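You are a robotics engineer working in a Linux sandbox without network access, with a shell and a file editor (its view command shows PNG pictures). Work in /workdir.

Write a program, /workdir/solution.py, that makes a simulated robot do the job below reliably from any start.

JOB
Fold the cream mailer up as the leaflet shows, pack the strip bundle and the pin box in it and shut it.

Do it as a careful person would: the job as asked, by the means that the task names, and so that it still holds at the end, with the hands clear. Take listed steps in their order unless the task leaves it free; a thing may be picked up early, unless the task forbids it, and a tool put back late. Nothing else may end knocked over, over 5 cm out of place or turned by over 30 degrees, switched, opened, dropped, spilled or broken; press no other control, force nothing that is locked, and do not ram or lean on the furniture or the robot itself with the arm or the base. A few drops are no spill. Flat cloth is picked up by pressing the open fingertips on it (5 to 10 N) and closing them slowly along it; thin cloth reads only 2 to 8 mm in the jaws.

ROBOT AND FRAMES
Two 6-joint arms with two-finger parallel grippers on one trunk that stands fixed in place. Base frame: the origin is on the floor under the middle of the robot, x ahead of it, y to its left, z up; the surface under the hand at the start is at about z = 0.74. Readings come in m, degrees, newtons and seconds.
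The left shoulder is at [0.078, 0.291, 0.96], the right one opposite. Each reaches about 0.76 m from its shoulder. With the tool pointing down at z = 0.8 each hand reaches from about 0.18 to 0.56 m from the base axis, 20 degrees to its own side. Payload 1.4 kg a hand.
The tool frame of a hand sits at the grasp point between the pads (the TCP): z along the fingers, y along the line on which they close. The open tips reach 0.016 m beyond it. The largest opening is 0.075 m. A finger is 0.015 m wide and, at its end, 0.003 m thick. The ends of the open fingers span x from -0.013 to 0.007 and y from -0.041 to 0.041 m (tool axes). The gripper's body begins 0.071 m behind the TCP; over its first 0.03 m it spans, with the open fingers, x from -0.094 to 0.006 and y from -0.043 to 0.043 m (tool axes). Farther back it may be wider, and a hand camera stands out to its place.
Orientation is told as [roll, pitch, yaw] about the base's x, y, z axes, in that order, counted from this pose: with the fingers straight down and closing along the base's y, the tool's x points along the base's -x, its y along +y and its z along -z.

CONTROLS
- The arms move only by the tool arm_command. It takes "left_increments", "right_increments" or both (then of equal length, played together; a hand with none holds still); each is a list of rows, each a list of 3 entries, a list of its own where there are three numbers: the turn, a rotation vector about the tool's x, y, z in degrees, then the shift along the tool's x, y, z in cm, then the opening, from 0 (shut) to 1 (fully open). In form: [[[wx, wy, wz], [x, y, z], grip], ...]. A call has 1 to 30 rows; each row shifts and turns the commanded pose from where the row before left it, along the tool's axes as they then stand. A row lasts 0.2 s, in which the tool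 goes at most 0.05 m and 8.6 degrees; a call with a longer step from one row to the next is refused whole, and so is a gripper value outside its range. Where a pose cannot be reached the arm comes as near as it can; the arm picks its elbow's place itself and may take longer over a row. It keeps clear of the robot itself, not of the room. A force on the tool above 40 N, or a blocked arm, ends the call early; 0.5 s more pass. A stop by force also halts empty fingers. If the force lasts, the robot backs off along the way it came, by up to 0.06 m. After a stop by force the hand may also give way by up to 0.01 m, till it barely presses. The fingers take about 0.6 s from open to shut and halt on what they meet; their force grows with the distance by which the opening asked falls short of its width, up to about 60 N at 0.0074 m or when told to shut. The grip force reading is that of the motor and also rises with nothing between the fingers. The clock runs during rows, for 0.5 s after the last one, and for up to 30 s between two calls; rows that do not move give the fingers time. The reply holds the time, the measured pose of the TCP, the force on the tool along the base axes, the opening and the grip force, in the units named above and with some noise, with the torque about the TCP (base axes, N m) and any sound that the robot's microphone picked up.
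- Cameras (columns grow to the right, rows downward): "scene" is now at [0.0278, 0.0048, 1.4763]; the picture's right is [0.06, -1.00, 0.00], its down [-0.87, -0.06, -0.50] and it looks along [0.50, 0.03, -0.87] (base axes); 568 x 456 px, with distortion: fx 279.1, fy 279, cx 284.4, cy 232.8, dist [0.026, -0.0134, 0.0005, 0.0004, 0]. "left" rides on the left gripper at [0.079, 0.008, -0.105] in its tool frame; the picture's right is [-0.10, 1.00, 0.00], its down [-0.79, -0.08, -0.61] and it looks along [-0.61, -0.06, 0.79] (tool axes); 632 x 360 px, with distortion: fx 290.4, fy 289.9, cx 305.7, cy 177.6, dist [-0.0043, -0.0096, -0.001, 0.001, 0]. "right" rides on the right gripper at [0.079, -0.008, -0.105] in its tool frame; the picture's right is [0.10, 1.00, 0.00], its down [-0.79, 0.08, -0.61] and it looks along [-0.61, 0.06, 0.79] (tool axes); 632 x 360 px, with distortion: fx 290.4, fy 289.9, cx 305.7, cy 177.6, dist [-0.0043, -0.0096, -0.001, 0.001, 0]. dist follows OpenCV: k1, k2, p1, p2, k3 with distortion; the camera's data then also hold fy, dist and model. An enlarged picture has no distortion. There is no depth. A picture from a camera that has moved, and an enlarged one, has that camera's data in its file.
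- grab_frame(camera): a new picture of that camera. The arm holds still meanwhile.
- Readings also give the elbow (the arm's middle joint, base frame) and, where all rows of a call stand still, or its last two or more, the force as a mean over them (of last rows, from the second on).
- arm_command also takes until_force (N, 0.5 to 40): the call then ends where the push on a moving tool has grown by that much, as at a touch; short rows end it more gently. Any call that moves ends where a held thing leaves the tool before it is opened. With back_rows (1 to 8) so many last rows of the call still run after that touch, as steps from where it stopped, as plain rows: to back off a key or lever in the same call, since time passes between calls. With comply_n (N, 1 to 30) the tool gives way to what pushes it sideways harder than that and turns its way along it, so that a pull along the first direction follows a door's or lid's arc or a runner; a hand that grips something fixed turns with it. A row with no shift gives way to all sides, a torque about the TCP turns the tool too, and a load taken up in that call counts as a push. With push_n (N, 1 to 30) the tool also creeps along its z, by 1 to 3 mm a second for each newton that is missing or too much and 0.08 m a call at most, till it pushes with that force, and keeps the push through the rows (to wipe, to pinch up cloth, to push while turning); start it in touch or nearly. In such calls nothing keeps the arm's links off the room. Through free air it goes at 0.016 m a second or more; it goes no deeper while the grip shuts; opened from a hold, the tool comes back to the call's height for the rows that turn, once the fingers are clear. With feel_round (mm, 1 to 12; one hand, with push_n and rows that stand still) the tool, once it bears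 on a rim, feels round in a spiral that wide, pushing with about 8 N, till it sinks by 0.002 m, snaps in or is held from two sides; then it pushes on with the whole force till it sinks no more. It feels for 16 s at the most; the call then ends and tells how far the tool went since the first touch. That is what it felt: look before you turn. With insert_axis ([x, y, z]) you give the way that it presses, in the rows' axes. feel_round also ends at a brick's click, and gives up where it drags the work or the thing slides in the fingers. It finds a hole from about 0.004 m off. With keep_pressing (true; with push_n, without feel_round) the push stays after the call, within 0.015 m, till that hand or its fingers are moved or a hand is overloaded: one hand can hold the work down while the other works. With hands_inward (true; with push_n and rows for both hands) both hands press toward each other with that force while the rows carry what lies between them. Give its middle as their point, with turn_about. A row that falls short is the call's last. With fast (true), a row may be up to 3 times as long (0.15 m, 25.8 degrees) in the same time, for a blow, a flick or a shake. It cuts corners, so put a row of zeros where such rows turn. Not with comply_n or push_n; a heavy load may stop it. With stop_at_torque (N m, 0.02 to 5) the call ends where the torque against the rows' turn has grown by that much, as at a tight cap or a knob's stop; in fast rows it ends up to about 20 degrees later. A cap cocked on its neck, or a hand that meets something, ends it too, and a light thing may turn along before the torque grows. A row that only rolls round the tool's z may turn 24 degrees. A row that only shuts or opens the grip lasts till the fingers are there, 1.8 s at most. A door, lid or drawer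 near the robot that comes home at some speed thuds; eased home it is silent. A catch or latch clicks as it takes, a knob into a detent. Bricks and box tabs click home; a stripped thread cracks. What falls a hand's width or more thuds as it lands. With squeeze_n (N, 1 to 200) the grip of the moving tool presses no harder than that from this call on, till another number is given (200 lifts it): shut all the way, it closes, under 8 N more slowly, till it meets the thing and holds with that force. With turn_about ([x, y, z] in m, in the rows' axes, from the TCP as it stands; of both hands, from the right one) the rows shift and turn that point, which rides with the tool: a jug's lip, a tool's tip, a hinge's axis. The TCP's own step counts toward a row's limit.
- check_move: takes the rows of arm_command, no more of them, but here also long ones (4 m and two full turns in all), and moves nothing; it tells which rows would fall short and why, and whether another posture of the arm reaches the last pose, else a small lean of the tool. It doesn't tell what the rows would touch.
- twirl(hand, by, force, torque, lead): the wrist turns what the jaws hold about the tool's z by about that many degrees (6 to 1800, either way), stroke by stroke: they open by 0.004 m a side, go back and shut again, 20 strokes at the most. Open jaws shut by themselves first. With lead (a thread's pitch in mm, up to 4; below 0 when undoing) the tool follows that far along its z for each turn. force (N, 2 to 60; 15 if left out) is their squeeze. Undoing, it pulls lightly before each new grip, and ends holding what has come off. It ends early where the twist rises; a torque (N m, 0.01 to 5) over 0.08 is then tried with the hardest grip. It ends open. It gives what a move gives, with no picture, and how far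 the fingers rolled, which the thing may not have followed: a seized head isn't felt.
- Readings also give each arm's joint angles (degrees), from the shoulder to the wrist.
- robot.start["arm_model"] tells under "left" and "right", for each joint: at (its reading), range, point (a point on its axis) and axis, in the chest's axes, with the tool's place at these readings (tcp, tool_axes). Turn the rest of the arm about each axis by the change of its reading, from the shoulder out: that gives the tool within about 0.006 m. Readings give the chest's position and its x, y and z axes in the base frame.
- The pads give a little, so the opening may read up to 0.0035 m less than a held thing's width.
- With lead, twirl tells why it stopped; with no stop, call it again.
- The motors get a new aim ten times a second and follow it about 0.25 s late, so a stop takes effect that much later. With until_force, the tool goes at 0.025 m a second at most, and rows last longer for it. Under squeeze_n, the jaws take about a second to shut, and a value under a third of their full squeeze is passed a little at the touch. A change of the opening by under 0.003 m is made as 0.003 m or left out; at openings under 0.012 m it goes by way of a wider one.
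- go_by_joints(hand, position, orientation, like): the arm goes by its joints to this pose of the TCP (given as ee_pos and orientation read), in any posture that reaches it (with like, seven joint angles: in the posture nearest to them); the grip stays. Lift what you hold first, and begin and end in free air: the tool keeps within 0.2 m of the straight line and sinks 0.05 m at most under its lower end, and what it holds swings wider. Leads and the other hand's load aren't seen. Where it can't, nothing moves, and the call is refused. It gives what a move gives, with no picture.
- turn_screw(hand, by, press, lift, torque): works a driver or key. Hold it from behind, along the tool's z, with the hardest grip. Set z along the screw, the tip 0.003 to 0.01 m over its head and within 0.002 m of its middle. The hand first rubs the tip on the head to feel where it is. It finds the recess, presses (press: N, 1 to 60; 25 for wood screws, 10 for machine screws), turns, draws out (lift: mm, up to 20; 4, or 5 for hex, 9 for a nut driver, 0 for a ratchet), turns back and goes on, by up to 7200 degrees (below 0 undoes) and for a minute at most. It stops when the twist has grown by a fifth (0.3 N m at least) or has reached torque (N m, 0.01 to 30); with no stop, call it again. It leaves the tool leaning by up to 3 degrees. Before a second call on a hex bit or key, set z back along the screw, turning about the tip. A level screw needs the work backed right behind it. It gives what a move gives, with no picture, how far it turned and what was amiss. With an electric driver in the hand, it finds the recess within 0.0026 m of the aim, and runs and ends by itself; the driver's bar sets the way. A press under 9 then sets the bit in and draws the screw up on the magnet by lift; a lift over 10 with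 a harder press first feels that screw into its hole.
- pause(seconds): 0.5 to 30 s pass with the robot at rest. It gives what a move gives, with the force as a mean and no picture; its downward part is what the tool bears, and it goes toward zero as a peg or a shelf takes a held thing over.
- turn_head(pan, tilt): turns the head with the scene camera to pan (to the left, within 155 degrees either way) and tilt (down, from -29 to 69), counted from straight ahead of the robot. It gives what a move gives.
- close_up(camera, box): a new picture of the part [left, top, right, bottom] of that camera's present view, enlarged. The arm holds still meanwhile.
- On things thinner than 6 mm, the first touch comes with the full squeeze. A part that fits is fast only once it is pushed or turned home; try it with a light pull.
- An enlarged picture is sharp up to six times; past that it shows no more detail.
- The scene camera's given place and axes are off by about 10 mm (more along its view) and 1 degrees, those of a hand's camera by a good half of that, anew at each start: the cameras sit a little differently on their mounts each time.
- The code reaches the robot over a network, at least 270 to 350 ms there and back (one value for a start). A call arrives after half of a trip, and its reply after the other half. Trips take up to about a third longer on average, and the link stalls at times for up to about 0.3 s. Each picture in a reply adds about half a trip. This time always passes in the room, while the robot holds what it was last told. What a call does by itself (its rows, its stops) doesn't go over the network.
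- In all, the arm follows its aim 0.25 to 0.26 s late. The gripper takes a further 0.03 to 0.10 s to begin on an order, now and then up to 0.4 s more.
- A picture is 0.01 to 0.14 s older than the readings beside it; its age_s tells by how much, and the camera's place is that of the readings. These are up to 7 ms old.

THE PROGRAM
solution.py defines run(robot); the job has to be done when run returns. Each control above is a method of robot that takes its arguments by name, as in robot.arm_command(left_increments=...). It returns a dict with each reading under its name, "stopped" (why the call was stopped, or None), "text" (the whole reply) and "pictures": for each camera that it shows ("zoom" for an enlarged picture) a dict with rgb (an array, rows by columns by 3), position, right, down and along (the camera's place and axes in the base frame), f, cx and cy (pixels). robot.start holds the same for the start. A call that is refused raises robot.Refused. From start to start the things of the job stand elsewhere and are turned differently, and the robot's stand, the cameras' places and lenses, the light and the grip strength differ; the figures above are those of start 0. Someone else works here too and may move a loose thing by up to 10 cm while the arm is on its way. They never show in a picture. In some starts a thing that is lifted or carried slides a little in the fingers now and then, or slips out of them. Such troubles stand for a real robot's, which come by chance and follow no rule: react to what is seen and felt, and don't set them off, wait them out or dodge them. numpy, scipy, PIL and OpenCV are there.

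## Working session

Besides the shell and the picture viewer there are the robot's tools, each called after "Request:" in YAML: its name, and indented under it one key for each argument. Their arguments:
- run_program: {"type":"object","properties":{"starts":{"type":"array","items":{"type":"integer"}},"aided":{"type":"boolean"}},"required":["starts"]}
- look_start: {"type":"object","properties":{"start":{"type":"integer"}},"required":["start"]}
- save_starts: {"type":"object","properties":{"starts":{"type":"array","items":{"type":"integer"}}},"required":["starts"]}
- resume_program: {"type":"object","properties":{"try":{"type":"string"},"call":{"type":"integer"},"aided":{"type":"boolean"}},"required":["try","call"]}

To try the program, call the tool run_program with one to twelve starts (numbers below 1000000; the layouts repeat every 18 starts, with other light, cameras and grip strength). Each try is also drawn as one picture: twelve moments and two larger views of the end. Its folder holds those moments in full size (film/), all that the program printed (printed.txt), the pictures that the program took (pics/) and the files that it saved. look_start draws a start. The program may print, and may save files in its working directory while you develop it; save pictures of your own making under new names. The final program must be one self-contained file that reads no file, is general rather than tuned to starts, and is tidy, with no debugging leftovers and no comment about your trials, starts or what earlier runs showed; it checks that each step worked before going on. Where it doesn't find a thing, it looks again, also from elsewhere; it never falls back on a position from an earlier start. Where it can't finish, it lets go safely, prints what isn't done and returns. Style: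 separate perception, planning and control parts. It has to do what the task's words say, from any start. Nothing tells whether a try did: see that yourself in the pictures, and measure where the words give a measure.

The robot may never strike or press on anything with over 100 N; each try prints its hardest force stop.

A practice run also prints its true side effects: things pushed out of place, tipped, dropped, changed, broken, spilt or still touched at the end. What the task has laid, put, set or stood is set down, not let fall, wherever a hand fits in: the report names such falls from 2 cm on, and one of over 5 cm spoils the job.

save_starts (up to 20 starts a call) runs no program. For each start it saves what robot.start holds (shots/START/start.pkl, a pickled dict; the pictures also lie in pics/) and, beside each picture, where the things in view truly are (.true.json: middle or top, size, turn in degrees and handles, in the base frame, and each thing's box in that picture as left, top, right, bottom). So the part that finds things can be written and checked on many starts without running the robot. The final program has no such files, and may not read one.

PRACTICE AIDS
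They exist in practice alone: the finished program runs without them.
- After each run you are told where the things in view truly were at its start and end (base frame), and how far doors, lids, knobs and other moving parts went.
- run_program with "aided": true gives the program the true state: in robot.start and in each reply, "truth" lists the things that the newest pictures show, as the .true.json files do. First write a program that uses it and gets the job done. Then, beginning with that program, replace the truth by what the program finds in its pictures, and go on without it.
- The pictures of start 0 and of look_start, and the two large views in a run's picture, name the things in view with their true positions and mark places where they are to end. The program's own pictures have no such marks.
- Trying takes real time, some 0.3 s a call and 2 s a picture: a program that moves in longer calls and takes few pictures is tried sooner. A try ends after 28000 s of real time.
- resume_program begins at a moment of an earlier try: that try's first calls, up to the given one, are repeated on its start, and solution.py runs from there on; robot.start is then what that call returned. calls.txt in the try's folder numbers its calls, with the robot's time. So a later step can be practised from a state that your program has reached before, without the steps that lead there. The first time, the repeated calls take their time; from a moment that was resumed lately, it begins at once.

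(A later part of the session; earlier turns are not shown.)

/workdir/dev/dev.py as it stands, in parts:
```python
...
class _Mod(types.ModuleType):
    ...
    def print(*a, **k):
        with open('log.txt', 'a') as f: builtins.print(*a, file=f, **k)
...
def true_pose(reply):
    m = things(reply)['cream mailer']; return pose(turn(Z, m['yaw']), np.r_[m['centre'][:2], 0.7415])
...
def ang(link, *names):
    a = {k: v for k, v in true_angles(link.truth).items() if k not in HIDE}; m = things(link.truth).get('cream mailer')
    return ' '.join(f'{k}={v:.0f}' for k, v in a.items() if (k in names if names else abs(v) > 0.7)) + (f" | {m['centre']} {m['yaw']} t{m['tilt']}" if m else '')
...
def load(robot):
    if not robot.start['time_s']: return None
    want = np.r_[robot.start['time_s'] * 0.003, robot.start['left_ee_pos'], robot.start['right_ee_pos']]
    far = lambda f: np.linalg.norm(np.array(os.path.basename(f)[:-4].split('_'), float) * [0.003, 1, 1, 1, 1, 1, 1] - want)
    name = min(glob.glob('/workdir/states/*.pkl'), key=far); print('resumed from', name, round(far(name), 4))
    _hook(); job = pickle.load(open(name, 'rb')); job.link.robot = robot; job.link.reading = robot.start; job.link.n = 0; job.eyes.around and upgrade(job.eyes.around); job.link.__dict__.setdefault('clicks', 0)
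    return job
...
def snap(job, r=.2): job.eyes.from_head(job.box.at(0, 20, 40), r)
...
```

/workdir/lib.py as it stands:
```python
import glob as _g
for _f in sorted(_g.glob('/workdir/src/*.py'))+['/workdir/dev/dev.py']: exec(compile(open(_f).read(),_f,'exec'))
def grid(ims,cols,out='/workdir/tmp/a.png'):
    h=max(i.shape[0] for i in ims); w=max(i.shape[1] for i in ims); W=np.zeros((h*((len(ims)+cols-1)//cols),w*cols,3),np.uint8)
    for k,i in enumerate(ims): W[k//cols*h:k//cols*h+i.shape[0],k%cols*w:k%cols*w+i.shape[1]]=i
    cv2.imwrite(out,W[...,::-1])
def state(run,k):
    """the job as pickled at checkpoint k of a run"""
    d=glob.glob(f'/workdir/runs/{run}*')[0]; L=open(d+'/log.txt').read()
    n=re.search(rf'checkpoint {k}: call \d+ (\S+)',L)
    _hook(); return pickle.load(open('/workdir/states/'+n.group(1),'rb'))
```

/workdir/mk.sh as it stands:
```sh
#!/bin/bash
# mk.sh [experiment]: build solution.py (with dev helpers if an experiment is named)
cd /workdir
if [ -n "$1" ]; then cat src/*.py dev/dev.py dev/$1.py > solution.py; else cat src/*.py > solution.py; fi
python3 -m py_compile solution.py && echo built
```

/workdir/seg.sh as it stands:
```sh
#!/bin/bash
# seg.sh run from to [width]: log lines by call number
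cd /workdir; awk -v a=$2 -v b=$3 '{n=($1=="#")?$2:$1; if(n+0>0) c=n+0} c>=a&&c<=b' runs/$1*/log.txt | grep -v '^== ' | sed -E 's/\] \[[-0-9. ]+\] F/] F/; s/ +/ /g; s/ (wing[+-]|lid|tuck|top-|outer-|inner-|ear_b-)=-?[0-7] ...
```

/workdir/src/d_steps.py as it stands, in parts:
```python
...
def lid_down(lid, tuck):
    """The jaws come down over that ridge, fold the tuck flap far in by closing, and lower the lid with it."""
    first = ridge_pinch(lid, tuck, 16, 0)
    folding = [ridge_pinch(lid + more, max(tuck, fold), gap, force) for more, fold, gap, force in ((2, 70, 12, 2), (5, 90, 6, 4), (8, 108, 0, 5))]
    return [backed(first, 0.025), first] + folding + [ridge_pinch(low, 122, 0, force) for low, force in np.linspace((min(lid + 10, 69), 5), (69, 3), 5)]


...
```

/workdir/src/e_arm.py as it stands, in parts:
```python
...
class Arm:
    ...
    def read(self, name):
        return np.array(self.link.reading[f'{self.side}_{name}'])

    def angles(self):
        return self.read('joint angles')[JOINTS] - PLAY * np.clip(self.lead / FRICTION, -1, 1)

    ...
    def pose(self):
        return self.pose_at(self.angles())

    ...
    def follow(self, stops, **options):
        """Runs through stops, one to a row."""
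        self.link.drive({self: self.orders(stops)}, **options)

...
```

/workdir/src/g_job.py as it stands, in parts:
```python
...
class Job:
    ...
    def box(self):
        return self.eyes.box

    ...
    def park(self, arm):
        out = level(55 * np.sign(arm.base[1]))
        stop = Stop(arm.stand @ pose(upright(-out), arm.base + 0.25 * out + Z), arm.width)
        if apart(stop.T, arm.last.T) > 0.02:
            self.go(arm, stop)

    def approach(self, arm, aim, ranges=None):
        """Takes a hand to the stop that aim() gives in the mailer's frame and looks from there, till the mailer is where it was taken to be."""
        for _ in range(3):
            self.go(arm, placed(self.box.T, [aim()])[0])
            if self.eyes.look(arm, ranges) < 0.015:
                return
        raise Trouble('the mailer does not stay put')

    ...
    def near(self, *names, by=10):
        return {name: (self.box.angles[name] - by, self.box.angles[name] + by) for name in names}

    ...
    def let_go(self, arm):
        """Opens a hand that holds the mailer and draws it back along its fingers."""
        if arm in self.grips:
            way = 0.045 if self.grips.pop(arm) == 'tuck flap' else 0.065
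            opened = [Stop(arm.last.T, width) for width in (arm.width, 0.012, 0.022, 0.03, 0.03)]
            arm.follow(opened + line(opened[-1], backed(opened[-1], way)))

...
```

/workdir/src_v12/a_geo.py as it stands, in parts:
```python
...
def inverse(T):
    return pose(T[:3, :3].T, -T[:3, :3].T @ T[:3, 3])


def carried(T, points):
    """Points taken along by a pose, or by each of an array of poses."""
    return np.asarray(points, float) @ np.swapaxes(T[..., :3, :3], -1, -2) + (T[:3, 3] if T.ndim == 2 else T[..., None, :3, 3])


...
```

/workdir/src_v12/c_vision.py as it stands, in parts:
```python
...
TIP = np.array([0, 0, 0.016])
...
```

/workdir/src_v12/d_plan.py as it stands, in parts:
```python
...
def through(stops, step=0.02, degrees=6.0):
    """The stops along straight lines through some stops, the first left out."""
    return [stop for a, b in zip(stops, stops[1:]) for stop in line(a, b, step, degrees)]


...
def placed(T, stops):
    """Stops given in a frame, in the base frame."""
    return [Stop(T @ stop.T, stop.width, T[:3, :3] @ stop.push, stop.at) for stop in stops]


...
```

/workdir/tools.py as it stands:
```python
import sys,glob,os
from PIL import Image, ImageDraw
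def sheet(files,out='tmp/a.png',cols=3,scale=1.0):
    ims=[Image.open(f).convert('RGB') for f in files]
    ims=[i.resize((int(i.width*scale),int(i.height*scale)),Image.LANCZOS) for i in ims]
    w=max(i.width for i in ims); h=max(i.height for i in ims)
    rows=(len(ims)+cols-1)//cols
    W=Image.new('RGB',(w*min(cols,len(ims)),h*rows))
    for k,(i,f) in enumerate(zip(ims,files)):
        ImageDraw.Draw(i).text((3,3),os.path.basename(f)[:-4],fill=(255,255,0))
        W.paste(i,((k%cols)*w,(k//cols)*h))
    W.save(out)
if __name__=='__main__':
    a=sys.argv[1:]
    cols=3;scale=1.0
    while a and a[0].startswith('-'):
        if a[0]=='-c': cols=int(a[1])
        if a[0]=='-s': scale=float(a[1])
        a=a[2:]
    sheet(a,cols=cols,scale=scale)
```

```bash
cd /workdir; ls runs/083_start41; cat runs/083_start41/log.txt | cut -c1-220 | tail -30
```

```text
calls.txt
film
film.png
log.txt
look_003.pkl
look_011.pkl
look_019.pkl
look_022.pkl
pics
printed.txt
solution.py
resumed from /workdir/states/130.4_0.4105_0.1630_0.8098_0.2071_-0.5004_1.0035.pkl 0.0001
     place [0.45, 0.2, -12.0] 0 strain 0
  3  look l 299/308 198/202 moved 3 err [-0.9 -0.8  0.3] back=-0(-0) | 
 11  look l 246/258 126/152 moved 2 err [-0.4 -0.4  0.7] back=20(21) | 
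 19  look l 226/235 128/143 moved 4 err [-0.6 -2.1  1.3] back=28(28) | 
 22  look l 347/358 218/320 moved 3 err [-0.3 -2.5  1.2] back=27(28) | 
== checkpoint lid: call 25 187.1_0.4030_0.4018_0.8567_0.2068_-0.4998_1.0041.pkl
 29 156 10     miss [-1.7 -0.9  1.2] [-0.2  0.5 -0. ] F [-2.1  0.8 11.1] w 0.0023 g 52.2 front=55 back=148 lid=11 ear_b-=-27 | [0.454, 0.232, 0.741] -4.0 t0
 31 open       miss [-1.2  0.1 -1.4] [ 0.1  0.2 -0.2] F [ 0.6 -1.  -1.5] w 0.0548 g 0.1 front=55 back=87 lid=2 ear_b+=-12 ear_b-=-12 | [0.452, 0.238, 0.741] -4.0 t0
 33 later      miss [0.7 0.7 0.7] [ 0.1 -0.2 -0.1] F [ 0.4 -0.3 -0.9] w 0.0548 g 0.1 front=55 back=87 lid=2 ear_b+=-12 ear_b-=-12 | [0.452, 0.238, 0.741] -4.0 t0
 37 156 13     miss [-1.8 -0.4 -3.6] [-0.6  0.5  0. ] F [-0.3  0.5 12.3] w 0.0026 g 51.7 front=55 back=152 lid=7 tuck=-3 ear_b-=-43 | [0.453, 0.241, 0.741] -4.0 t0
 39 open       miss [-0.  -0.2  2.3] [ 0.  -0.6 -0.3] F [-1.6  0.4 -0.8] w 0.0554 g 0.0 front=55 back=91 lid=1 tuck=-1 ear_b+=-21 ear_b-=-21 | [0.453, 0.244, 0.741] -4.0 t0
 41 later      miss [1.1 0.4 3.3] [ 0.  -0.8 -0.2] F [ 0.  -0.4  0.1] w 0.0554 g 0.1 front=55 back=91 lid=1 tuck=-1 ear_b+=-21 ear_b-=-21 | [0.453, 0.244, 0.741] -4.0 t0
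 45 160 13     miss [-2.4 -2.5 -1.8] [-0.2  0.1 -0.4] F [-1.   2.9 13.8] w 0.0023 g 52.4 front=52 back=156 lid=6 tuck=-3 ear_b-=-59 | [0.454, 0.24, 0.742] -5.0 t0
 47 open       miss [1.  2.8 3.2] [ 0.2 -1.  -0.1] F [-0.9 -1.6 -1. ] w 0.0554 g 0.1 front=52 back=92 lid=1 tuck=-1 ear_b-=-31 | [0.454, 0.247, 0.741] -4.0 t0
 49 later      miss [2.2 3.7 4.3] [ 0.1 -1.2  0. ] F [-0.9 -0.8 -0.3] w 0.0554 g 0.0 front=52 back=92 lid=1 tuck=-1 ear_b-=-31 | [0.454, 0.247, 0.741] -4.0 t0
 53 160 17     miss [ -1.1  -4.5 -13.3] [-2.3  0.1  0.5] F [ 0.5  3.2 14.5] w 0.0038 g 51.4 front=38 back=161 lid=5 tuck=-7 ear_b-=-75 | [0.456, 0.244, 0.742] -4.0 t0
 55 open       miss [0.8 2.4 3.9] [ 0.1 -0.9 -0.1] F [ 0.3 -0.3 -0.1] w 0.0551 g 0.2 front=45 back=94 tuck=-1 ear_b-=-42 | [0.455, 0.25, 0.741] -4.0 t0
 57 later      miss [1.4 2.5 4.5] [-0.  -1.  -0.2] F [-0.4 -1.1 -0.4] w 0.0551 g 0.1 front=45 back=94 tuck=-1 ear_b-=-42 | [0.455, 0.25, 0.741] -4.0 t0
```

```bash
cd /workdir && cat dev/x4.py; cat pic.py; cat tmp/lk.py; cat tmp/fi.py
```

```text
def run(robot):
    job = load(robot); self = job; arm = job.left; rest = lambda: self.box.angles['back']
    self.raise_wall('back', 22)
    self.approach(arm, lambda: lid_reach(rest(), 0.068), self.near('back'))
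    self.play(arm, through([lid_reach(rest(), 0.068), lid_reach(rest(), 0)], 0.012))
    self.play(arm, through([lid_reach(rest(), 0), lid_fork(48)], 0.008) + [lid_fork(48)] * 3)
    save(job, 'lid'); start = 48
    for top, force in ((156, 10), (156, 13), (160, 13), (160, 17)):
        def bend(back):
            stop = lid_fork(back, push=-Z * np.interp(back, (80, 120, 135, top - 1), (2.5, 4, 4.5, force)))
            near_crease = Mailer(np.eye(4), {'back': back}).at(-54, np.interp(back, (125, 150), (205, 135)), 0, 'back')
            return stop._replace(at=carried(inverse(stop.T), near_crease))
        self.play(arm, [bend(back) for back in np.r_[np.arange(start, 140, 3.5), np.linspace(140, top, 10)]])
        self.wait(7); snap(job); show(arm, f'{top} {force}')
        self.play(arm, [lid_fork(back, push=-2 * Z) for back in np.linspace(150, 90, 16)] + [lid_fork(90, w) for w in (0.01, 0.03, 0.055, 0.055)])
        snap(job); show(arm, 'open'); self.wait(25); snap(job); show(arm, 'later')
        self.play(arm, [lid_fork(88)] * 4); start = 88
"""pic.py run call.. : the pictures taken at or next after these calls -> tmp/a.png"""
import sys,glob,re
from tools import sheet
def pics(run):
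    d=glob.glob(f'/workdir/runs/{run}*')[0]
    calls=[int(l.split()[0]) for l in open(d+'/calls.txt') if re.search('close_up|grab_frame',l)]
    files=[f for f in sorted(glob.glob(d+'/pics/*.png'),key=lambda f:int(f.split('/')[-1].split('_')[0])) if '/000_' not in f]
    return list(zip(calls[-len(files):],files))
if __name__=='__main__':
    a=sys.argv[1:]; s=1.0
    if a[0]=='-s': s=float(a[1]); a=a[2:]
    out=[]
    for x in a:
        if not x.isdigit(): P=pics(x); continue
        c,f=next(p for p in P if p[0]>=int(x)); print(c,f); out.append(f)
    sheet(out,cols=min(len(out),2 if len(out) in(2,4) else 3),scale=s)
"""lk.py run n... : overlay of result and truth for saved looks"""
from lib import *
import sys
ims=[]
for n in sys.argv[2:]:
    f=glob.glob(f'/workdir/runs/{sys.argv[1]}*/look_{int(n):03d}.pkl')[0]; m,vs,free,t,who=pickle.load(open(f,'rb'))
    m=Mailer(m['T'],m['angles']); views=[fat(d) for d in vs]; r=refit(m,views,free or {}); print(n,who,spot_of(m.T),spot_of(r.T),r.support, t and spot_of(t['T']))
    for v in views: ims.append(overlay(r,v))
grid(ims,min(len(ims),3 if len(ims)!=4 else 2))
from lib import *
import sys
ims=[]
for a in sys.argv[1:]:
    r,n=a.split(':'); name,views,tr,G=pickle.load(open(glob.glob(f'runs/{r}*/find_{int(n):03d}.pkl')[0],'rb')); v=fat(views[0]); t=tr[name]
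    T=G@pose(turn(Z,t['yaw']),t['centre']); u=v.project(T[:3,3]).astype(int); s=np.s_[max(0,u[1]-70):u[1]+70,max(0,u[0]-110):u[0]+110]
    score=(v.redness-.4)/.15 if 'strip' in name else v.blue/7
    print(a,name,v.rgb[u[1]-8:u[1]+8,u[0]-8:u[0]+8].reshape(-1,3).mean(0),np.percentile(v.blue[u[1]-10:u[1]+10,u[0]-20:u[0]+20],(10,50,90)),np.percentile(v.warm[u[1]-10:u[1]+10,u[0]-20:u[0]+20],(10,50,90)))
    ims+=[cv2.resize(x[s],None,fx=2,fy=2) for x in (v.rgb,np.dstack([np.clip(score*127+128,0,255).astype(np.uint8)]*3))]
grid(ims,2)
```

```bash
cd /workdir && ./seg.sh 082_start22 270 345 200 | head -70
```

```text
270 find pin box 1 (array([ 0.38, 0.15, 77.74]), (1, 3, -2, 1))
--- 12 fold the tuck flap t=646
274 look l 282/335 157/198 moved 5 err [ 0.8 2.8 -0.6] | 
275 l take miss [-1.1 -1.4 0.6] F [-1.6 1.2 1.8] w 0.0087 g 50.6 | [0.402, 0.136, 0.742] -102.0 t0
 place [0.399, 0.183, -96.494] 11 strain 2
277 look - 282/332 moved 3 err [0.5 4.3 1.8] | 
281 look r 283/336 111/132 moved 9 err [ 0.3 -1.9 0.7](-1)(-1) | 
282 r take miss [-2.5 -1.3 -4.2] F [-4. -4. 0.1] w 0.0021 g 50.6 | [0.403, 0.184, 0.742] -97.0 t0
283 r fold_tuc miss [ 0.4 -3. 2.6] F [-5.8 -3.8 3.5] w 0.0021 g 51.0 lid=-9 tuck=102 | [0.404, 0.185, 0.741] -96.0 t0
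285 r fold_tuc miss [-0. -1.6 -1.9] F [-1.6 -1.8 -0.3] w 0.0021 g 51.1 tuck=47 | [0.404, 0.185, 0.742] -96.0 t0
--- 13 fold the left wing t=684
291 look l 264/321 97/130 moved 10 err [-0.2 5.1 -0.5](0)(-0) | 
292 l fold_fla miss [ 0.3 -1.6 2.7] F [-4. 0.5 0.4] w 0.0 g 39.4 tuck=46 wing-=167 | [0.404, 0.186, 0.742] -96.0 t0
294 l fold_fla miss [-1.6 -1.4 2.2] F [-1.8 -2. -1.6] w 0.0 g 39.1 tuck=46 wing-=98 | [0.404, 0.186, 0.742] -96.0 t0
296 look l 245/309 113/161 moved 7 err [ 0.6 1.6 -1.3] wing-=97(98)(-1) | 
--- 14 fold the right wing t=716
301 look l 260/324 125/198 moved 3 err [ 0.5 3.3 -0.9](-1) tuck=45(46) | 
302 l take miss [-0.8 -0.1 0.9] F [-3.4 0.3 -0.4] w 0.0021 g 50.8 tuck=47 wing-=98 | [0.404, 0.186, 0.742] -96.0 t0
306 look r 293/348 176/264 moved 12 err [ 0.4 -5.4 -2.1](1)(-1) | 
307 r fold_fla miss [ 3.5 -4.5 -1. ] F [-3.8 -4.7 1.6] w 0.0 g 38.4 tuck=48 wing+=156 wing-=98 | [0.404, 0.186, 0.742] -96.0 t0
309 r fold_fla miss [-2.2 -0. -3.5] F [ 1.4 2.8 -4. ] w 0.0 g 37.9 tuck=48 wing+=92 wing-=98 | [0.404, 0.186, 0.742] -96.0 t0
311 look r 306/361 83/122 moved 9 err [ 0.6 -1.5 5.1] wing+=92(92)(-2) | 
--- 15 shut the lid t=754
317 look l 348/408 117/131 moved 7 err [ 0.6 0.7 -0.4](-1) tuck=48(48) | 
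319 l shut_lid miss [ 3.5 -6.1 16.5] F [-1.5 1.9 10.9] w 0.0315 g 4.9 lid=61 tuck=101 wing+=92 wing-=98 | [0.424, 0.178, 0.741] -98.0 t0
320 l shut_lid miss [0.1 0.7 1.5] F [-2. 1.5 10.6] w 0.0621 g 0.1 lid=86 tuck=48 wing+=92 wing-=98 | [0.42, 0.183, 0.741] -98.0 t0
322 l shut_lid miss [-1.5 0.6 2.6] F [ 0.7 -1. -2.4] w 0.0621 g 0.1 lid=54 tuck=51 wing+=92 wing-=98 | [0.418, 0.185, 0.741] -98.0 t0
324 look - 168/281 moved 24 err [-0.1 3.5 3.3] lid=62(54) tuck=13(51) | 
shut the lid: the lid does not stay shut
TROUBLE the lid does not stay shut ['attempt:1999', 'shut_lid:1956']
 lid=54 tuck=51 wing-=98 | [0.418, 0.185, 0.741] -98.0 t0 [0.0621, 0.0]
328 look - 166/234 moved 1 err [-0.1 3.9 3.2] lid=54(54) tuck=47(51) | 
331 look l 132/178 75/83 moved 4 err [-0.1 4. 0.5] lid=55(54) tuck=57(51) | 
332 l shut_lid miss [-14.7 2.7 -12.2] F [ 1. -0.4 2.3] w 0.0339 g 0.0 lid=80 tuck=66 wing+=92 wing-=98 | [0.435, 0.181, 0.741] -102.0 t0
333 l shut_lid miss [-0.5 2.5 0.3] F [-2.1 1.6 9.2] w 0.0624 g 0.0 lid=86 tuck=49 wing+=92 wing-=98 | [0.436, 0.181, 0.741] -102.0 t0
335 l shut_lid miss [-3. 0.4 1.1] F [-2.5 -1.3 -2.3] w 0.0624 g 0.1 lid=54 tuck=51 wing+=92 wing-=98 | [0.432, 0.184, 0.741] -102.0 t0
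337 look - 169/243 moved 18 err [ 0.8 -0.3 2.1] lid=55(54) tuck=47(51) | 
shut the lid: the lid does not stay shut
TROUBLE the lid does not stay shut ['attempt:1999', 'shut_lid:1956']
 lid=54 tuck=51 wing-=98 | [0.432, 0.184, 0.741] -102.0 t0 [0.0624, 0.0]
341 look - 164/243 moved 3 err [0.8 2.3 2.2] lid=55(54) tuck=51(51) | 
344 look l 137/199 75/82 moved 3 err [0.8 3.3 0.1] lid=55(54) tuck=53(51) | 
345 l shut_lid miss [-15.3 0.6 -12.6] F [-0.2 0.3 2.5] w 0.0339 g 0.0 lid=81 tuck=66 wing+=92 wing-=98 | [0.448, 0.179, 0.741] -103.0 t0
```

```bash
cd /workdir && ./seg.sh 082_start28 265 345 200 | tail -22;  ./seg.sh 082_start26 298 345 200 | tail -22
```

```text
 # 297 stops so far: 1, the hardest at 40 N
 # 298 stops so far: 1, the hardest at 40 N
298 r fold_fla miss [ 0.4 -1.5 -0.8] F [ 3.2 3. -2.7] w 0.0 g 45.7 tuck=40 wing+=91 wing-=92 | [0.398, 0.189, 0.742] -94.0 t0
300 look r 312/373 57/92 moved 7 err [ 0.3 -0.1 2.2] wing+=90(91)(-2) | 
 # 301 stops so far: 1, the hardest at 40 N
--- 15 shut the lid t=778
 # 302 stops so far: 1, the hardest at 40 N
 # 303 stops so far: 1, the hardest at 40 N
 # 304 stops so far: 1, the hardest at 40 N
306 look l 342/418 112/131 moved 4 err [ 0.1 -1.6 -0.5](-1) tuck=47(47) | 
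 # 307 stops so far: 1, the hardest at 40 N
 # 308 stops so far: 1, the hardest at 40 N
308 l shut_lid miss [-5.8 1.3 -5.1] F [ 1.1 -0.9 3.8] w 0.0309 g 4.4 lid=74 tuck=124 wing+=91 wing-=92 | [0.398, 0.188, 0.741] -94.0 t0
 # 309 stops so far: 1, the hardest at 40 N
309 l shut_lid miss [ 0.4 3.8 -3.1] F [-2.9 0.4 8. ] w 0.0624 g 0.9 lid=91 tuck=88 wing+=91 wing-=92 | [0.397, 0.19, 0.741] -94.0 t0
 # 310 stops so far: 1, the hardest at 40 N
 # 311 stops so far: 1, the hardest at 40 N
311 l shut_lid miss [-2.8 3.4 -0.7] F [ 0.7 -0.4 -1.2] w 0.0624 g 0.1 lid=91 tuck=88 wing+=91 wing-=92 | [0.396, 0.19, 0.741] -94.0 t0
 # 312 stops so far: 1, the hardest at 40 N
313 look - 247/304 moved 4 err [0.4 0.7 0.7] lid=87(91) tuck=85(88) | 
 # 314 stops so far: 1, the hardest at 40 N
END front=89 lid=91 tuck=88 ear_f-=90 ear_b-=90 outer-=90 top-=80 inner-=99 wing-=92 | [0.396, 0.19, 0.741] -94.0 t0 823.0
298 look r 242/370 88/117 moved 7 err [0.4 1.3 2.2] wing+=91(92)(-1) | 
--- 15 shut the lid t=748
304 look l 302/425 126/140 moved 3 err [ 0.3 2.4 -0.6](-1) tuck=47(48) | 
306 l shut_lid miss [-4.3 -0.3 -5.4] F [ 1.5 -0.4 4.6] w 0.0311 g 3.7 lid=73 tuck=124 wing+=92 wing-=96 | [0.407, 0.192, 0.741] -97.0 t0
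307 l shut_lid miss [ 3.7 1.9 -4.4] F [-1.5 -0.9 7.7] w 0.0623 g 0.8 lid=91 tuck=88 wing+=92 wing-=96 | [0.408, 0.193, 0.741] -97.0 t0
309 l shut_lid miss [-1.1 0.4 -2.2] F [ 0.8 -0.4 -1. ] w 0.0621 g 0.2 lid=91 tuck=88 wing+=92 wing-=96 | [0.408, 0.193, 0.741] -97.0 t0
311 look - 204/284 moved 4 err [0.1 1.7 1.3] lid=70(91) tuck=102(88) | 
shut the lid: the lid does not stay shut
TROUBLE the lid does not stay shut ['attempt:1999', 'shut_lid:1956']
 lid=91 tuck=88 wing-=96 | [0.408, 0.193, 0.741] -97.0 t0 [0.0621, 0.0]
315 look - 231/284 moved 2 err [0. 2.8 1.9] lid=93(91) tuck=83(88) | 
318 look l 191/227 81/109 moved 3 err [ 0.2 1.5 -0.1] | 
319 l shut_lid miss [-10.3 9.9 -1.8] F [-0.5 5. 16.2] w 0.0616 g 0.1 lid=92 tuck=88 wing+=92 wing-=96 | [0.408, 0.193, 0.741] -97.0 t0
321 l shut_lid miss [-0.8 0.9 -2.1] F [-1.5 -2.1 -2.4] w 0.0621 g 0.1 lid=92 tuck=88 wing+=92 wing-=96 | [0.408, 0.193, 0.741] -97.0 t0
323 look - 226/280 moved 2 err [0.1 2.8 1.2] lid=95(92) tuck=83(88) | 
END front=89 lid=92 tuck=88 ear_f-=90 ear_b-=90 outer-=90 top-=80 inner-=99 wing-=96 | [0.408, 0.193, 0.741] -97.0 t0 820.8
```

```bash
cd /workdir && python3 pic.py -s 0.9 082_start22 316 317 324 325
```

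```text
316 /workdir/runs/082_start22/pics/363_zoom.png
317 /workdir/runs/082_start22/pics/364_left.png
324 /workdir/runs/082_start22/pics/371_zoom.png
325 /workdir/runs/082_start22/pics/372_zoom.png
```

View /workdir/tmp/a.png

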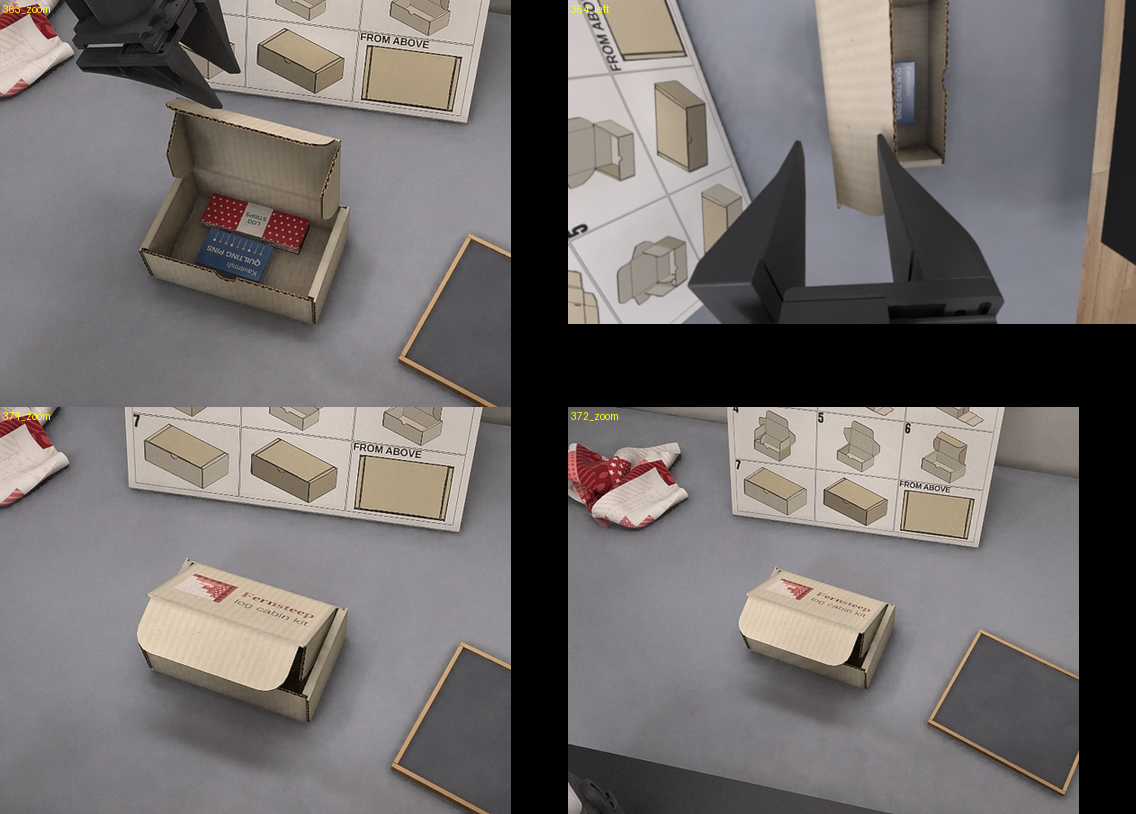

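```bash
cd /workdir && cat > dev/x1.py <<'E'
def run(robot):
    job = load(robot); self = job; arm = job.left; fold = lambda name: self.box.angles[name]
    self.let_go(arm); self.park(self.right)
    self.approach(arm, lambda: lid_down(fold('lid'), fold('tuck'))[0], self.near('lid', 'tuck'))
    stops = through(lid_down(fold('lid'), fold('tuck')), 0.005, 3)
    for i in range(0, len(stops), 4):
        arm.follow(placed(self.box.T, stops[i:i + 4])); snap(job, .16)
        B = job.eyes.G @ true_pose(job.link.truth)
        print(job.link.n, (carried(inverse(B) @ arm.pose(), TIP) * 1000).round(), (carried(stops[min(i + 3, len(stops) - 1)].T, TIP) * 1000).round(), 'w', arm.read('width'), (B[:3, :3].T @ arm.read('wrist_force')).round(), ang(job.link, 'lid', 'tuck', 'wing+', 'wing-', 'back'))
E
./mk.sh x1; grep -n "" runs/082_start22/calls.txt | sed -n 310,314p | cut -c1-100
```

```text
built
310:310 751.6 s close_up
311:311 752.0 s grab_frame
312:312 754.4 s pause
313:313 757.4 s arm_command
314:314 762.0 s arm_command
```

Request:
resume_program:
  try: "082_start22"
  call: 312
  aided: true

```text
start 22: the program ran to its end; ended at 790 s after 27 calls; force stops 0; side effects: kit box lid is still touched; kit box flap is still touched; kit box front is still touched; picture: runs/084_start22/film.png
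truly, at the start (base frame, m): cream mailer middle [0.327, 0.281, 0.741], turned -105.0 degrees; strip bundle middle [0.379, -0.071, 0.756], turned -15.0 degrees; cream mailer inside top [0.331, 0.28, 0.743], turned -105.0 degrees; pin box middle [0.356, -0.158, 0.756], turned -22.0 degrees; cream mailer front wall middle [0.245, 0.304, 0.741], turned to 0.0 degrees (shut 90.0, open 0.0); cream mailer right front ear middle [0.215, 0.193, 0.741], turned to -0.0 degrees (shut 90.0, open 0.0); cream mailer left front ear middle [0.276, 0.414, 0.741], turned to -0.0 degrees (shut 90.0, open 0.0); cream mailer right outer wall middle [0.295, 0.163, 0.741], turned to -0.0 degrees (shut 90.0, open 0.0); cream mailer left outer wall middle [0.36, 0.4, 0.741], turned to -0.0 degrees (shut 90.0, open 0.0); cream mailer back wall middle [0.411, 0.258, 0.741], turned to -0.0 degrees (shut 90.0, open 0.0); cream mailer right wall top middle [0.286, 0.131, 0.741], turned to 0.0 degrees (shut 90.0, open 0.0); cream mailer left wall top middle [0.369, 0.431, 0.741], turned to 0.0 degrees (shut 90.0, open 0.0); cream mailer right back ear middle [0.378, 0.148, 0.741], turned to 0.0 degrees (shut 90.0, open 0.0); cream mailer left back ear middle [0.44, 0.369, 0.741], turned to 0.0 degrees (shut 90.0, open 0.0); cream mailer right inner wall middle [0.277, 0.1, 0.741], turned to 0.0 degrees (shut 90.0, open 0.0); cream mailer left inner wall middle [0.378, 0.463, 0.741], turned to 0.0 degrees (shut 90.0, open 0.0)
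truly, at the end (base frame, m): cream mailer middle [0.409, 0.184, 0.741], turned -96.0 degrees; pin box middle [0.398, 0.198, 0.751], turned 83.0 degrees; cream mailer tuck flap middle [0.359, 0.189, 0.799], turned to 105.3 degrees (shut 90.0, open 0.0); cream mailer front wall middle [0.353, 0.189, 0.771], turned to 89.6 degrees (shut 90.0, open 0.0); cream mailer lid middle [0.411, 0.183, 0.813], turned to 75.5 degrees (shut 90.0, open 0.0); cream mailer left lid wing middle [0.413, 0.262, 0.792], turned to 98.3 degrees (shut 90.0, open 0.0); cream mailer left wall top middle [0.418, 0.273, 0.801], turned to 78.1 degrees (shut 90.0, open 0.0); cream mailer left inner wall middle [0.418, 0.27, 0.773], turned to 101.1 degrees (shut 90.0, open 0.0); cream mailer left outer wall middle [0.419, 0.277, 0.771], turned to 89.7 degrees (shut 90.0, open 0.0); cream mailer right lid wing middle [0.397, 0.103, 0.792], turned to 91.8 degrees (shut 90.0, open 0.0); cream mailer right wall top middle [0.4, 0.094, 0.801], turned to 77.2 degrees (shut 90.0, open 0.0); cream mailer right front ear middle [0.368, 0.097, 0.77], turned to 89.5 degrees (shut 90.0, open 0.0); cream mailer back wall middle [0.465, 0.178, 0.771], turned to 91.3 degrees (shut 90.0, open 0.0); cream mailer right inner wall middle [0.4, 0.098, 0.773], turned to 101.9 degrees (shut 90.0, open 0.0); cream mailer right outer wall middle [0.399, 0.091, 0.771], turned to 89.7 degrees (shut 90.0, open 0.0); black order tray middle [0.365, -0.114, 0.745], turned -18.0 degrees
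truly, parts that move: cream mailer front wall turns from 90 (shut) to 0 (open) degrees: 0 at the start, 0 to 101.7 on the way, 89.6 at the end; cream mailer right front ear turns from 90 (shut) to 0 (open) degrees: -0 at the start, -0 to 168.1 on the way, 89.5 at the end; cream mailer left front ear turns from 90 (shut) to 0 (open) degrees: -0 at the start, -0 to 168 on the way, 89.5 at the end; cream mailer right outer wall turns from 90 (shut) to 0 (open) degrees: -0 at the start, -0 to 90.4 on the way, 89.7 at the end; cream mailer left outer wall turns from 90 (shut) to 0 (open) degrees: -0 at the start, -0 to 90.4 on the way, 89.7 at the end; cream mailer back wall turns from 90 (shut) to 0 (open) degrees: -0 at the start, -0.1 to 144.7 on the way, 91.3 at the end; cream mailer right wall top turns from 90 (shut) to 0 (open) degrees: 0 at the start, -0.2 to 82.4 on the way, 77.2 at the end; cream mailer left wall top turns from 90 (shut) to 0 (open) degrees: 0 at the start, -0.2 to 98.6 on the way, 78.1 at the end
```

```bash
cd /workdir; cut -c1-200 runs/084_start22/log.txt; python3 pic.py -s 0.7 084 13 15 17 19 23 27 >/dev/null
```

```text
resumed from /workdir/states/754.4_0.4389_0.2305_0.9372_0.4118_0.0207_0.8755.pkl 0.0004
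  5  look l 356/419 112/132 moved 7 err [ 0.4  1.4 -0.3] lid=3(-1) tuck=46(48) | 
7 [-12.  55. 198.] [-13.  54. 202.] w 0.0402 [-0.  2.  1.] back=90 lid=-1 tuck=51 wing+=92 wing-=98 | [0.404, 0.186, 0.741] -96.0 t0
9 [ -9.  50. 183.] [-10.  49. 188.] w 0.0432 [-2.  5.  1.] back=90 lid=2 tuck=70 wing+=92 wing-=98 | [0.404, 0.186, 0.741] -96.0 t0
11 [-10.  38. 170.] [-10.  40. 175.] w 0.0432 [-0.  4.  3.] back=90 lid=6 tuck=86 wing+=92 wing-=98 | [0.404, 0.186, 0.741] -96.0 t0
13 [-10.  26. 155.] [-10.  31. 160.] w 0.0363 [-0.  5.  5.] back=91 lid=11 tuck=104 wing+=92 wing-=98 | [0.404, 0.186, 0.741] -96.0 t0
15 [-10.  17. 145.] [-10.  25. 146.] w 0.0306 [-0.  3.  6.] back=91 lid=16 tuck=116 wing+=92 wing-=98 | [0.404, 0.186, 0.741] -96.0 t0
17 [ -9.   3. 137.] [-10.  11. 139.] w 0.0309 [-2.  2.  6.] back=91 lid=25 tuck=116 wing+=92 wing-=98 | [0.404, 0.186, 0.741] -96.0 t0
19 [ -9.  -9. 127.] [-10.  -0. 129.] w 0.0312 [-1.  1.  5.] back=91 lid=35 tuck=116 wing+=92 wing-=98 | [0.404, 0.186, 0.741] -96.0 t0
21 [ -9. -20. 115.] [-10. -11. 118.] w 0.0309 [-1.  2.  5.] back=91 lid=45 tuck=116 wing+=92 wing-=98 | [0.406, 0.185, 0.741] -96.0 t0
23 [-10. -33.  96.] [-10. -21. 103.] w 0.0309 [-1.  2.  3.] back=91 lid=59 tuck=111 wing+=92 wing-=98 | [0.407, 0.184, 0.741] -96.0 t0
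25 [ -9. -41.  75.] [-10. -27.  86.] w 0.0309 [-0.  0.  4.] back=91 lid=73 tuck=106 wing+=92 wing-=98 | [0.409, 0.184, 0.741] -96.0 t0
27 [ -9. -42.  72.] [-10. -28.  82.] w 0.0309 [ 1. -0.  6.] back=91 lid=76 tuck=105 wing+=92 wing-=98 | [0.409, 0.184, 0.741] -96.0 t0Traceback (most recent call last):
  File "/workdir/pic.py", line 15, in <module>
    c,f=next(p for p in P if p[0]>=int(x)); print(c,f); out.append(f)
                        ^
NameError: name 'P' is not defined
```

View /workdir/tmp/a.png

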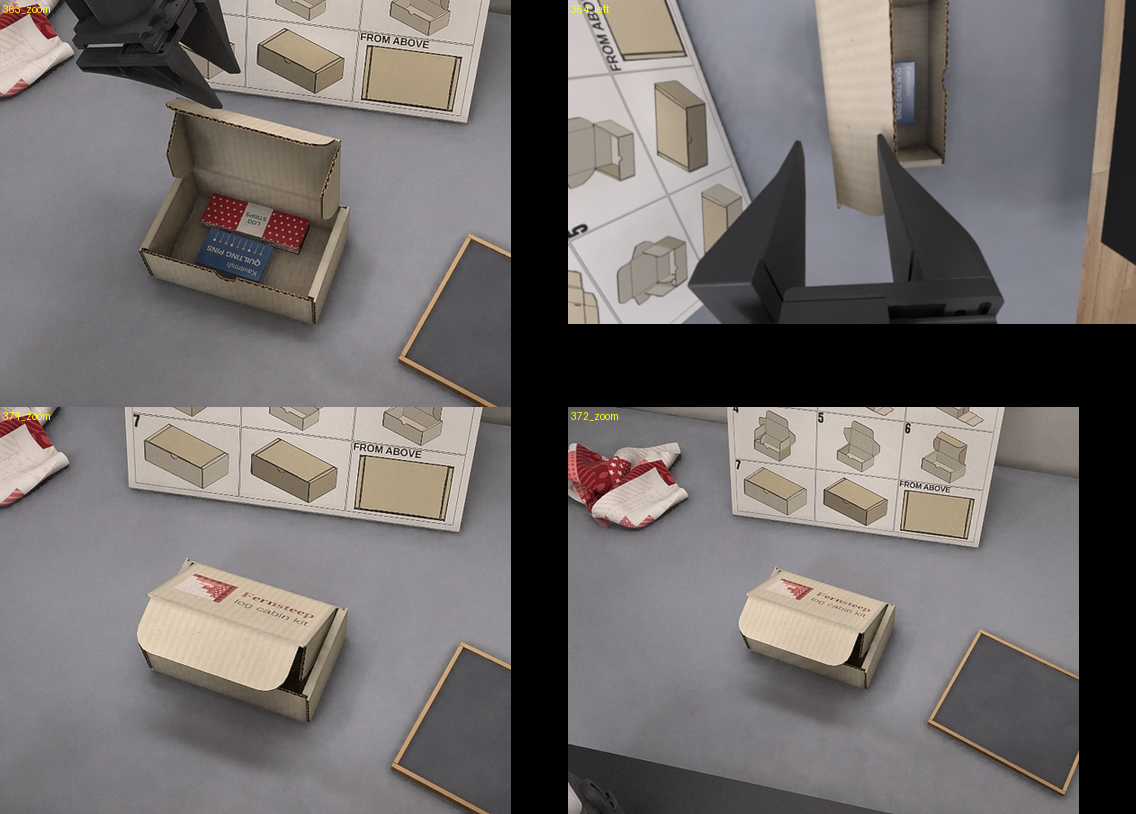

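```bash
cd /workdir && sed -i "s/if not x.isdigit(): P=pics(x); continue/if not x.isdigit() or x[0]=='0': P=pics(x); continue/" pic.py; ./seg.sh 082_start30 205 262 210 | head -48; tail -3 runs/082_start30/printed.txt | cut -c1-300; ls runs/082_start30
```

```text
206 l <lambda> miss [-6.4 -8.6 -4.3] F [-0.3 3.9 11.4] w 0.0104 g 24.8 ear_f-=90 ear_b-=90 outer-=90 top-=78 inner-=102 | [0.412, 0.179, 0.741] -96.0 t0
 # 207 heard: click, click
207 l <lambda> miss [ -6. -11.9 -4.7] F [-4.9 3.6 12.3] w 0.0123 g 15.9 ear_f-=90 ear_b-=90 outer-=90 top-=80 inner-=100 | [0.412, 0.176, 0.741] -96.0 t0
208 l <lambda> miss [-0.7 0.7 0.6] F [ 2.8 -1.3 -1.9] w 0.0178 g 0.1 ear_f-=90 ear_b-=90 outer-=90 top-=80 inner-=99 | [0.413, 0.183, 0.741] -98.0 t0
209 l <lambda> miss [-1.2 0.2 0.5] F [ 0.5 -1.4 0.3] w 0.0087 g 51.2 ear_f-=90 ear_b-=90 outer-=90 top-=80 inner-=100 | [0.415, 0.184, 0.742] -97.0 t0
210 look - 261/331 moved 9 err [0.1 4. 2.3] | 
--- 10 pack the strip bundle t=509
212 find strip bundle 1 (array([ 0.32, -0.08, 101. ]), (1, 2, 0, 0))
 place [0.385, 0.145, -98.0] 0 strain 0
214 look - 252/322 moved 6 err [-0.2 3.2 1.2] | 
218 find strip bundle 1 (array([ 0.32, -0.08, 100. ]), (1, 0, 0, -1))
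223 look - 322/382 moved 2 err [-0.1 4.3 1.4] | 
224 r pack miss [0.8 2.9 8.5] F [-1. -2.6 5. ] w 0.0372 g 14.4 | [0.423, 0.294, 0.741] -99.0 t0
pack the strip bundle: the mailer is not to be made out
TROUBLE the mailer is not to be made out ['attempt:1999', 'pack:1912', 'look:1458']
 | [0.423, 0.294, 0.741] -99.0 t0 [0.0298, 0.0428]
pack the strip bundle: the mailer is not to be made out
TROUBLE the mailer is not to be made out ['attempt:1998', 'look:1458']
 | [0.423, 0.294, 0.741] -99.0 t0 [0.0549, 0.0679]
pack the strip bundle: the mailer is not to be made out
TROUBLE the mailer is not to be made out ['attempt:1998', 'look:1458']
 | [0.423, 0.294, 0.741] -99.0 t0 [0.0747, 0.0747]
pack the strip bundle: the mailer is not to be made out
TROUBLE the mailer is not to be made out ['attempt:1998', 'look:1458']
 | [0.423, 0.294, 0.741] -99.0 t0 [0.0747, 0.0747]
pack the strip bundle: the mailer is not to be made out
TROUBLE the mailer is not to be made out ['attempt:1998', 'look:1458']
 | [0.423, 0.294, 0.741] -99.0 t0 [0.0747, 0.0747]
pack the strip bundle: the mailer is not to be made out
TROUBLE the mailer is not to be made out ['attempt:1998', 'look:1458']
 | [0.423, 0.294, 0.741] -99.0 t0 [0.0747, 0.0747]
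GAVE UP
calls.txt
film
film.png
find_212.pkl
find_218.pkl
log.txt
look_022.pkl
look_026.pkl
look_031.pkl
look_034.pkl
look_038.pkl
look_057.pkl
look_061.pkl
look_069.pkl
look_077.pkl
look_085.pkl
look_089.pkl
look_097.pkl
look_105.pkl
look_108.pkl
look_116.pkl
look_119.pkl
look_123.pkl
look_127.pkl
look_131.pkl
look_136.pkl
look_139.pkl
look_144.pkl
look_151.pkl
look_158.pkl
look_166.pkl
look_171.pkl
look_175.pkl
look_180.pkl
look_183.pkl
look_188.pkl
look_193.pkl
look_200.pkl
look_210.pkl
look_214.pkl
look_223.pkl
pics
printed.txt
solution.py
```

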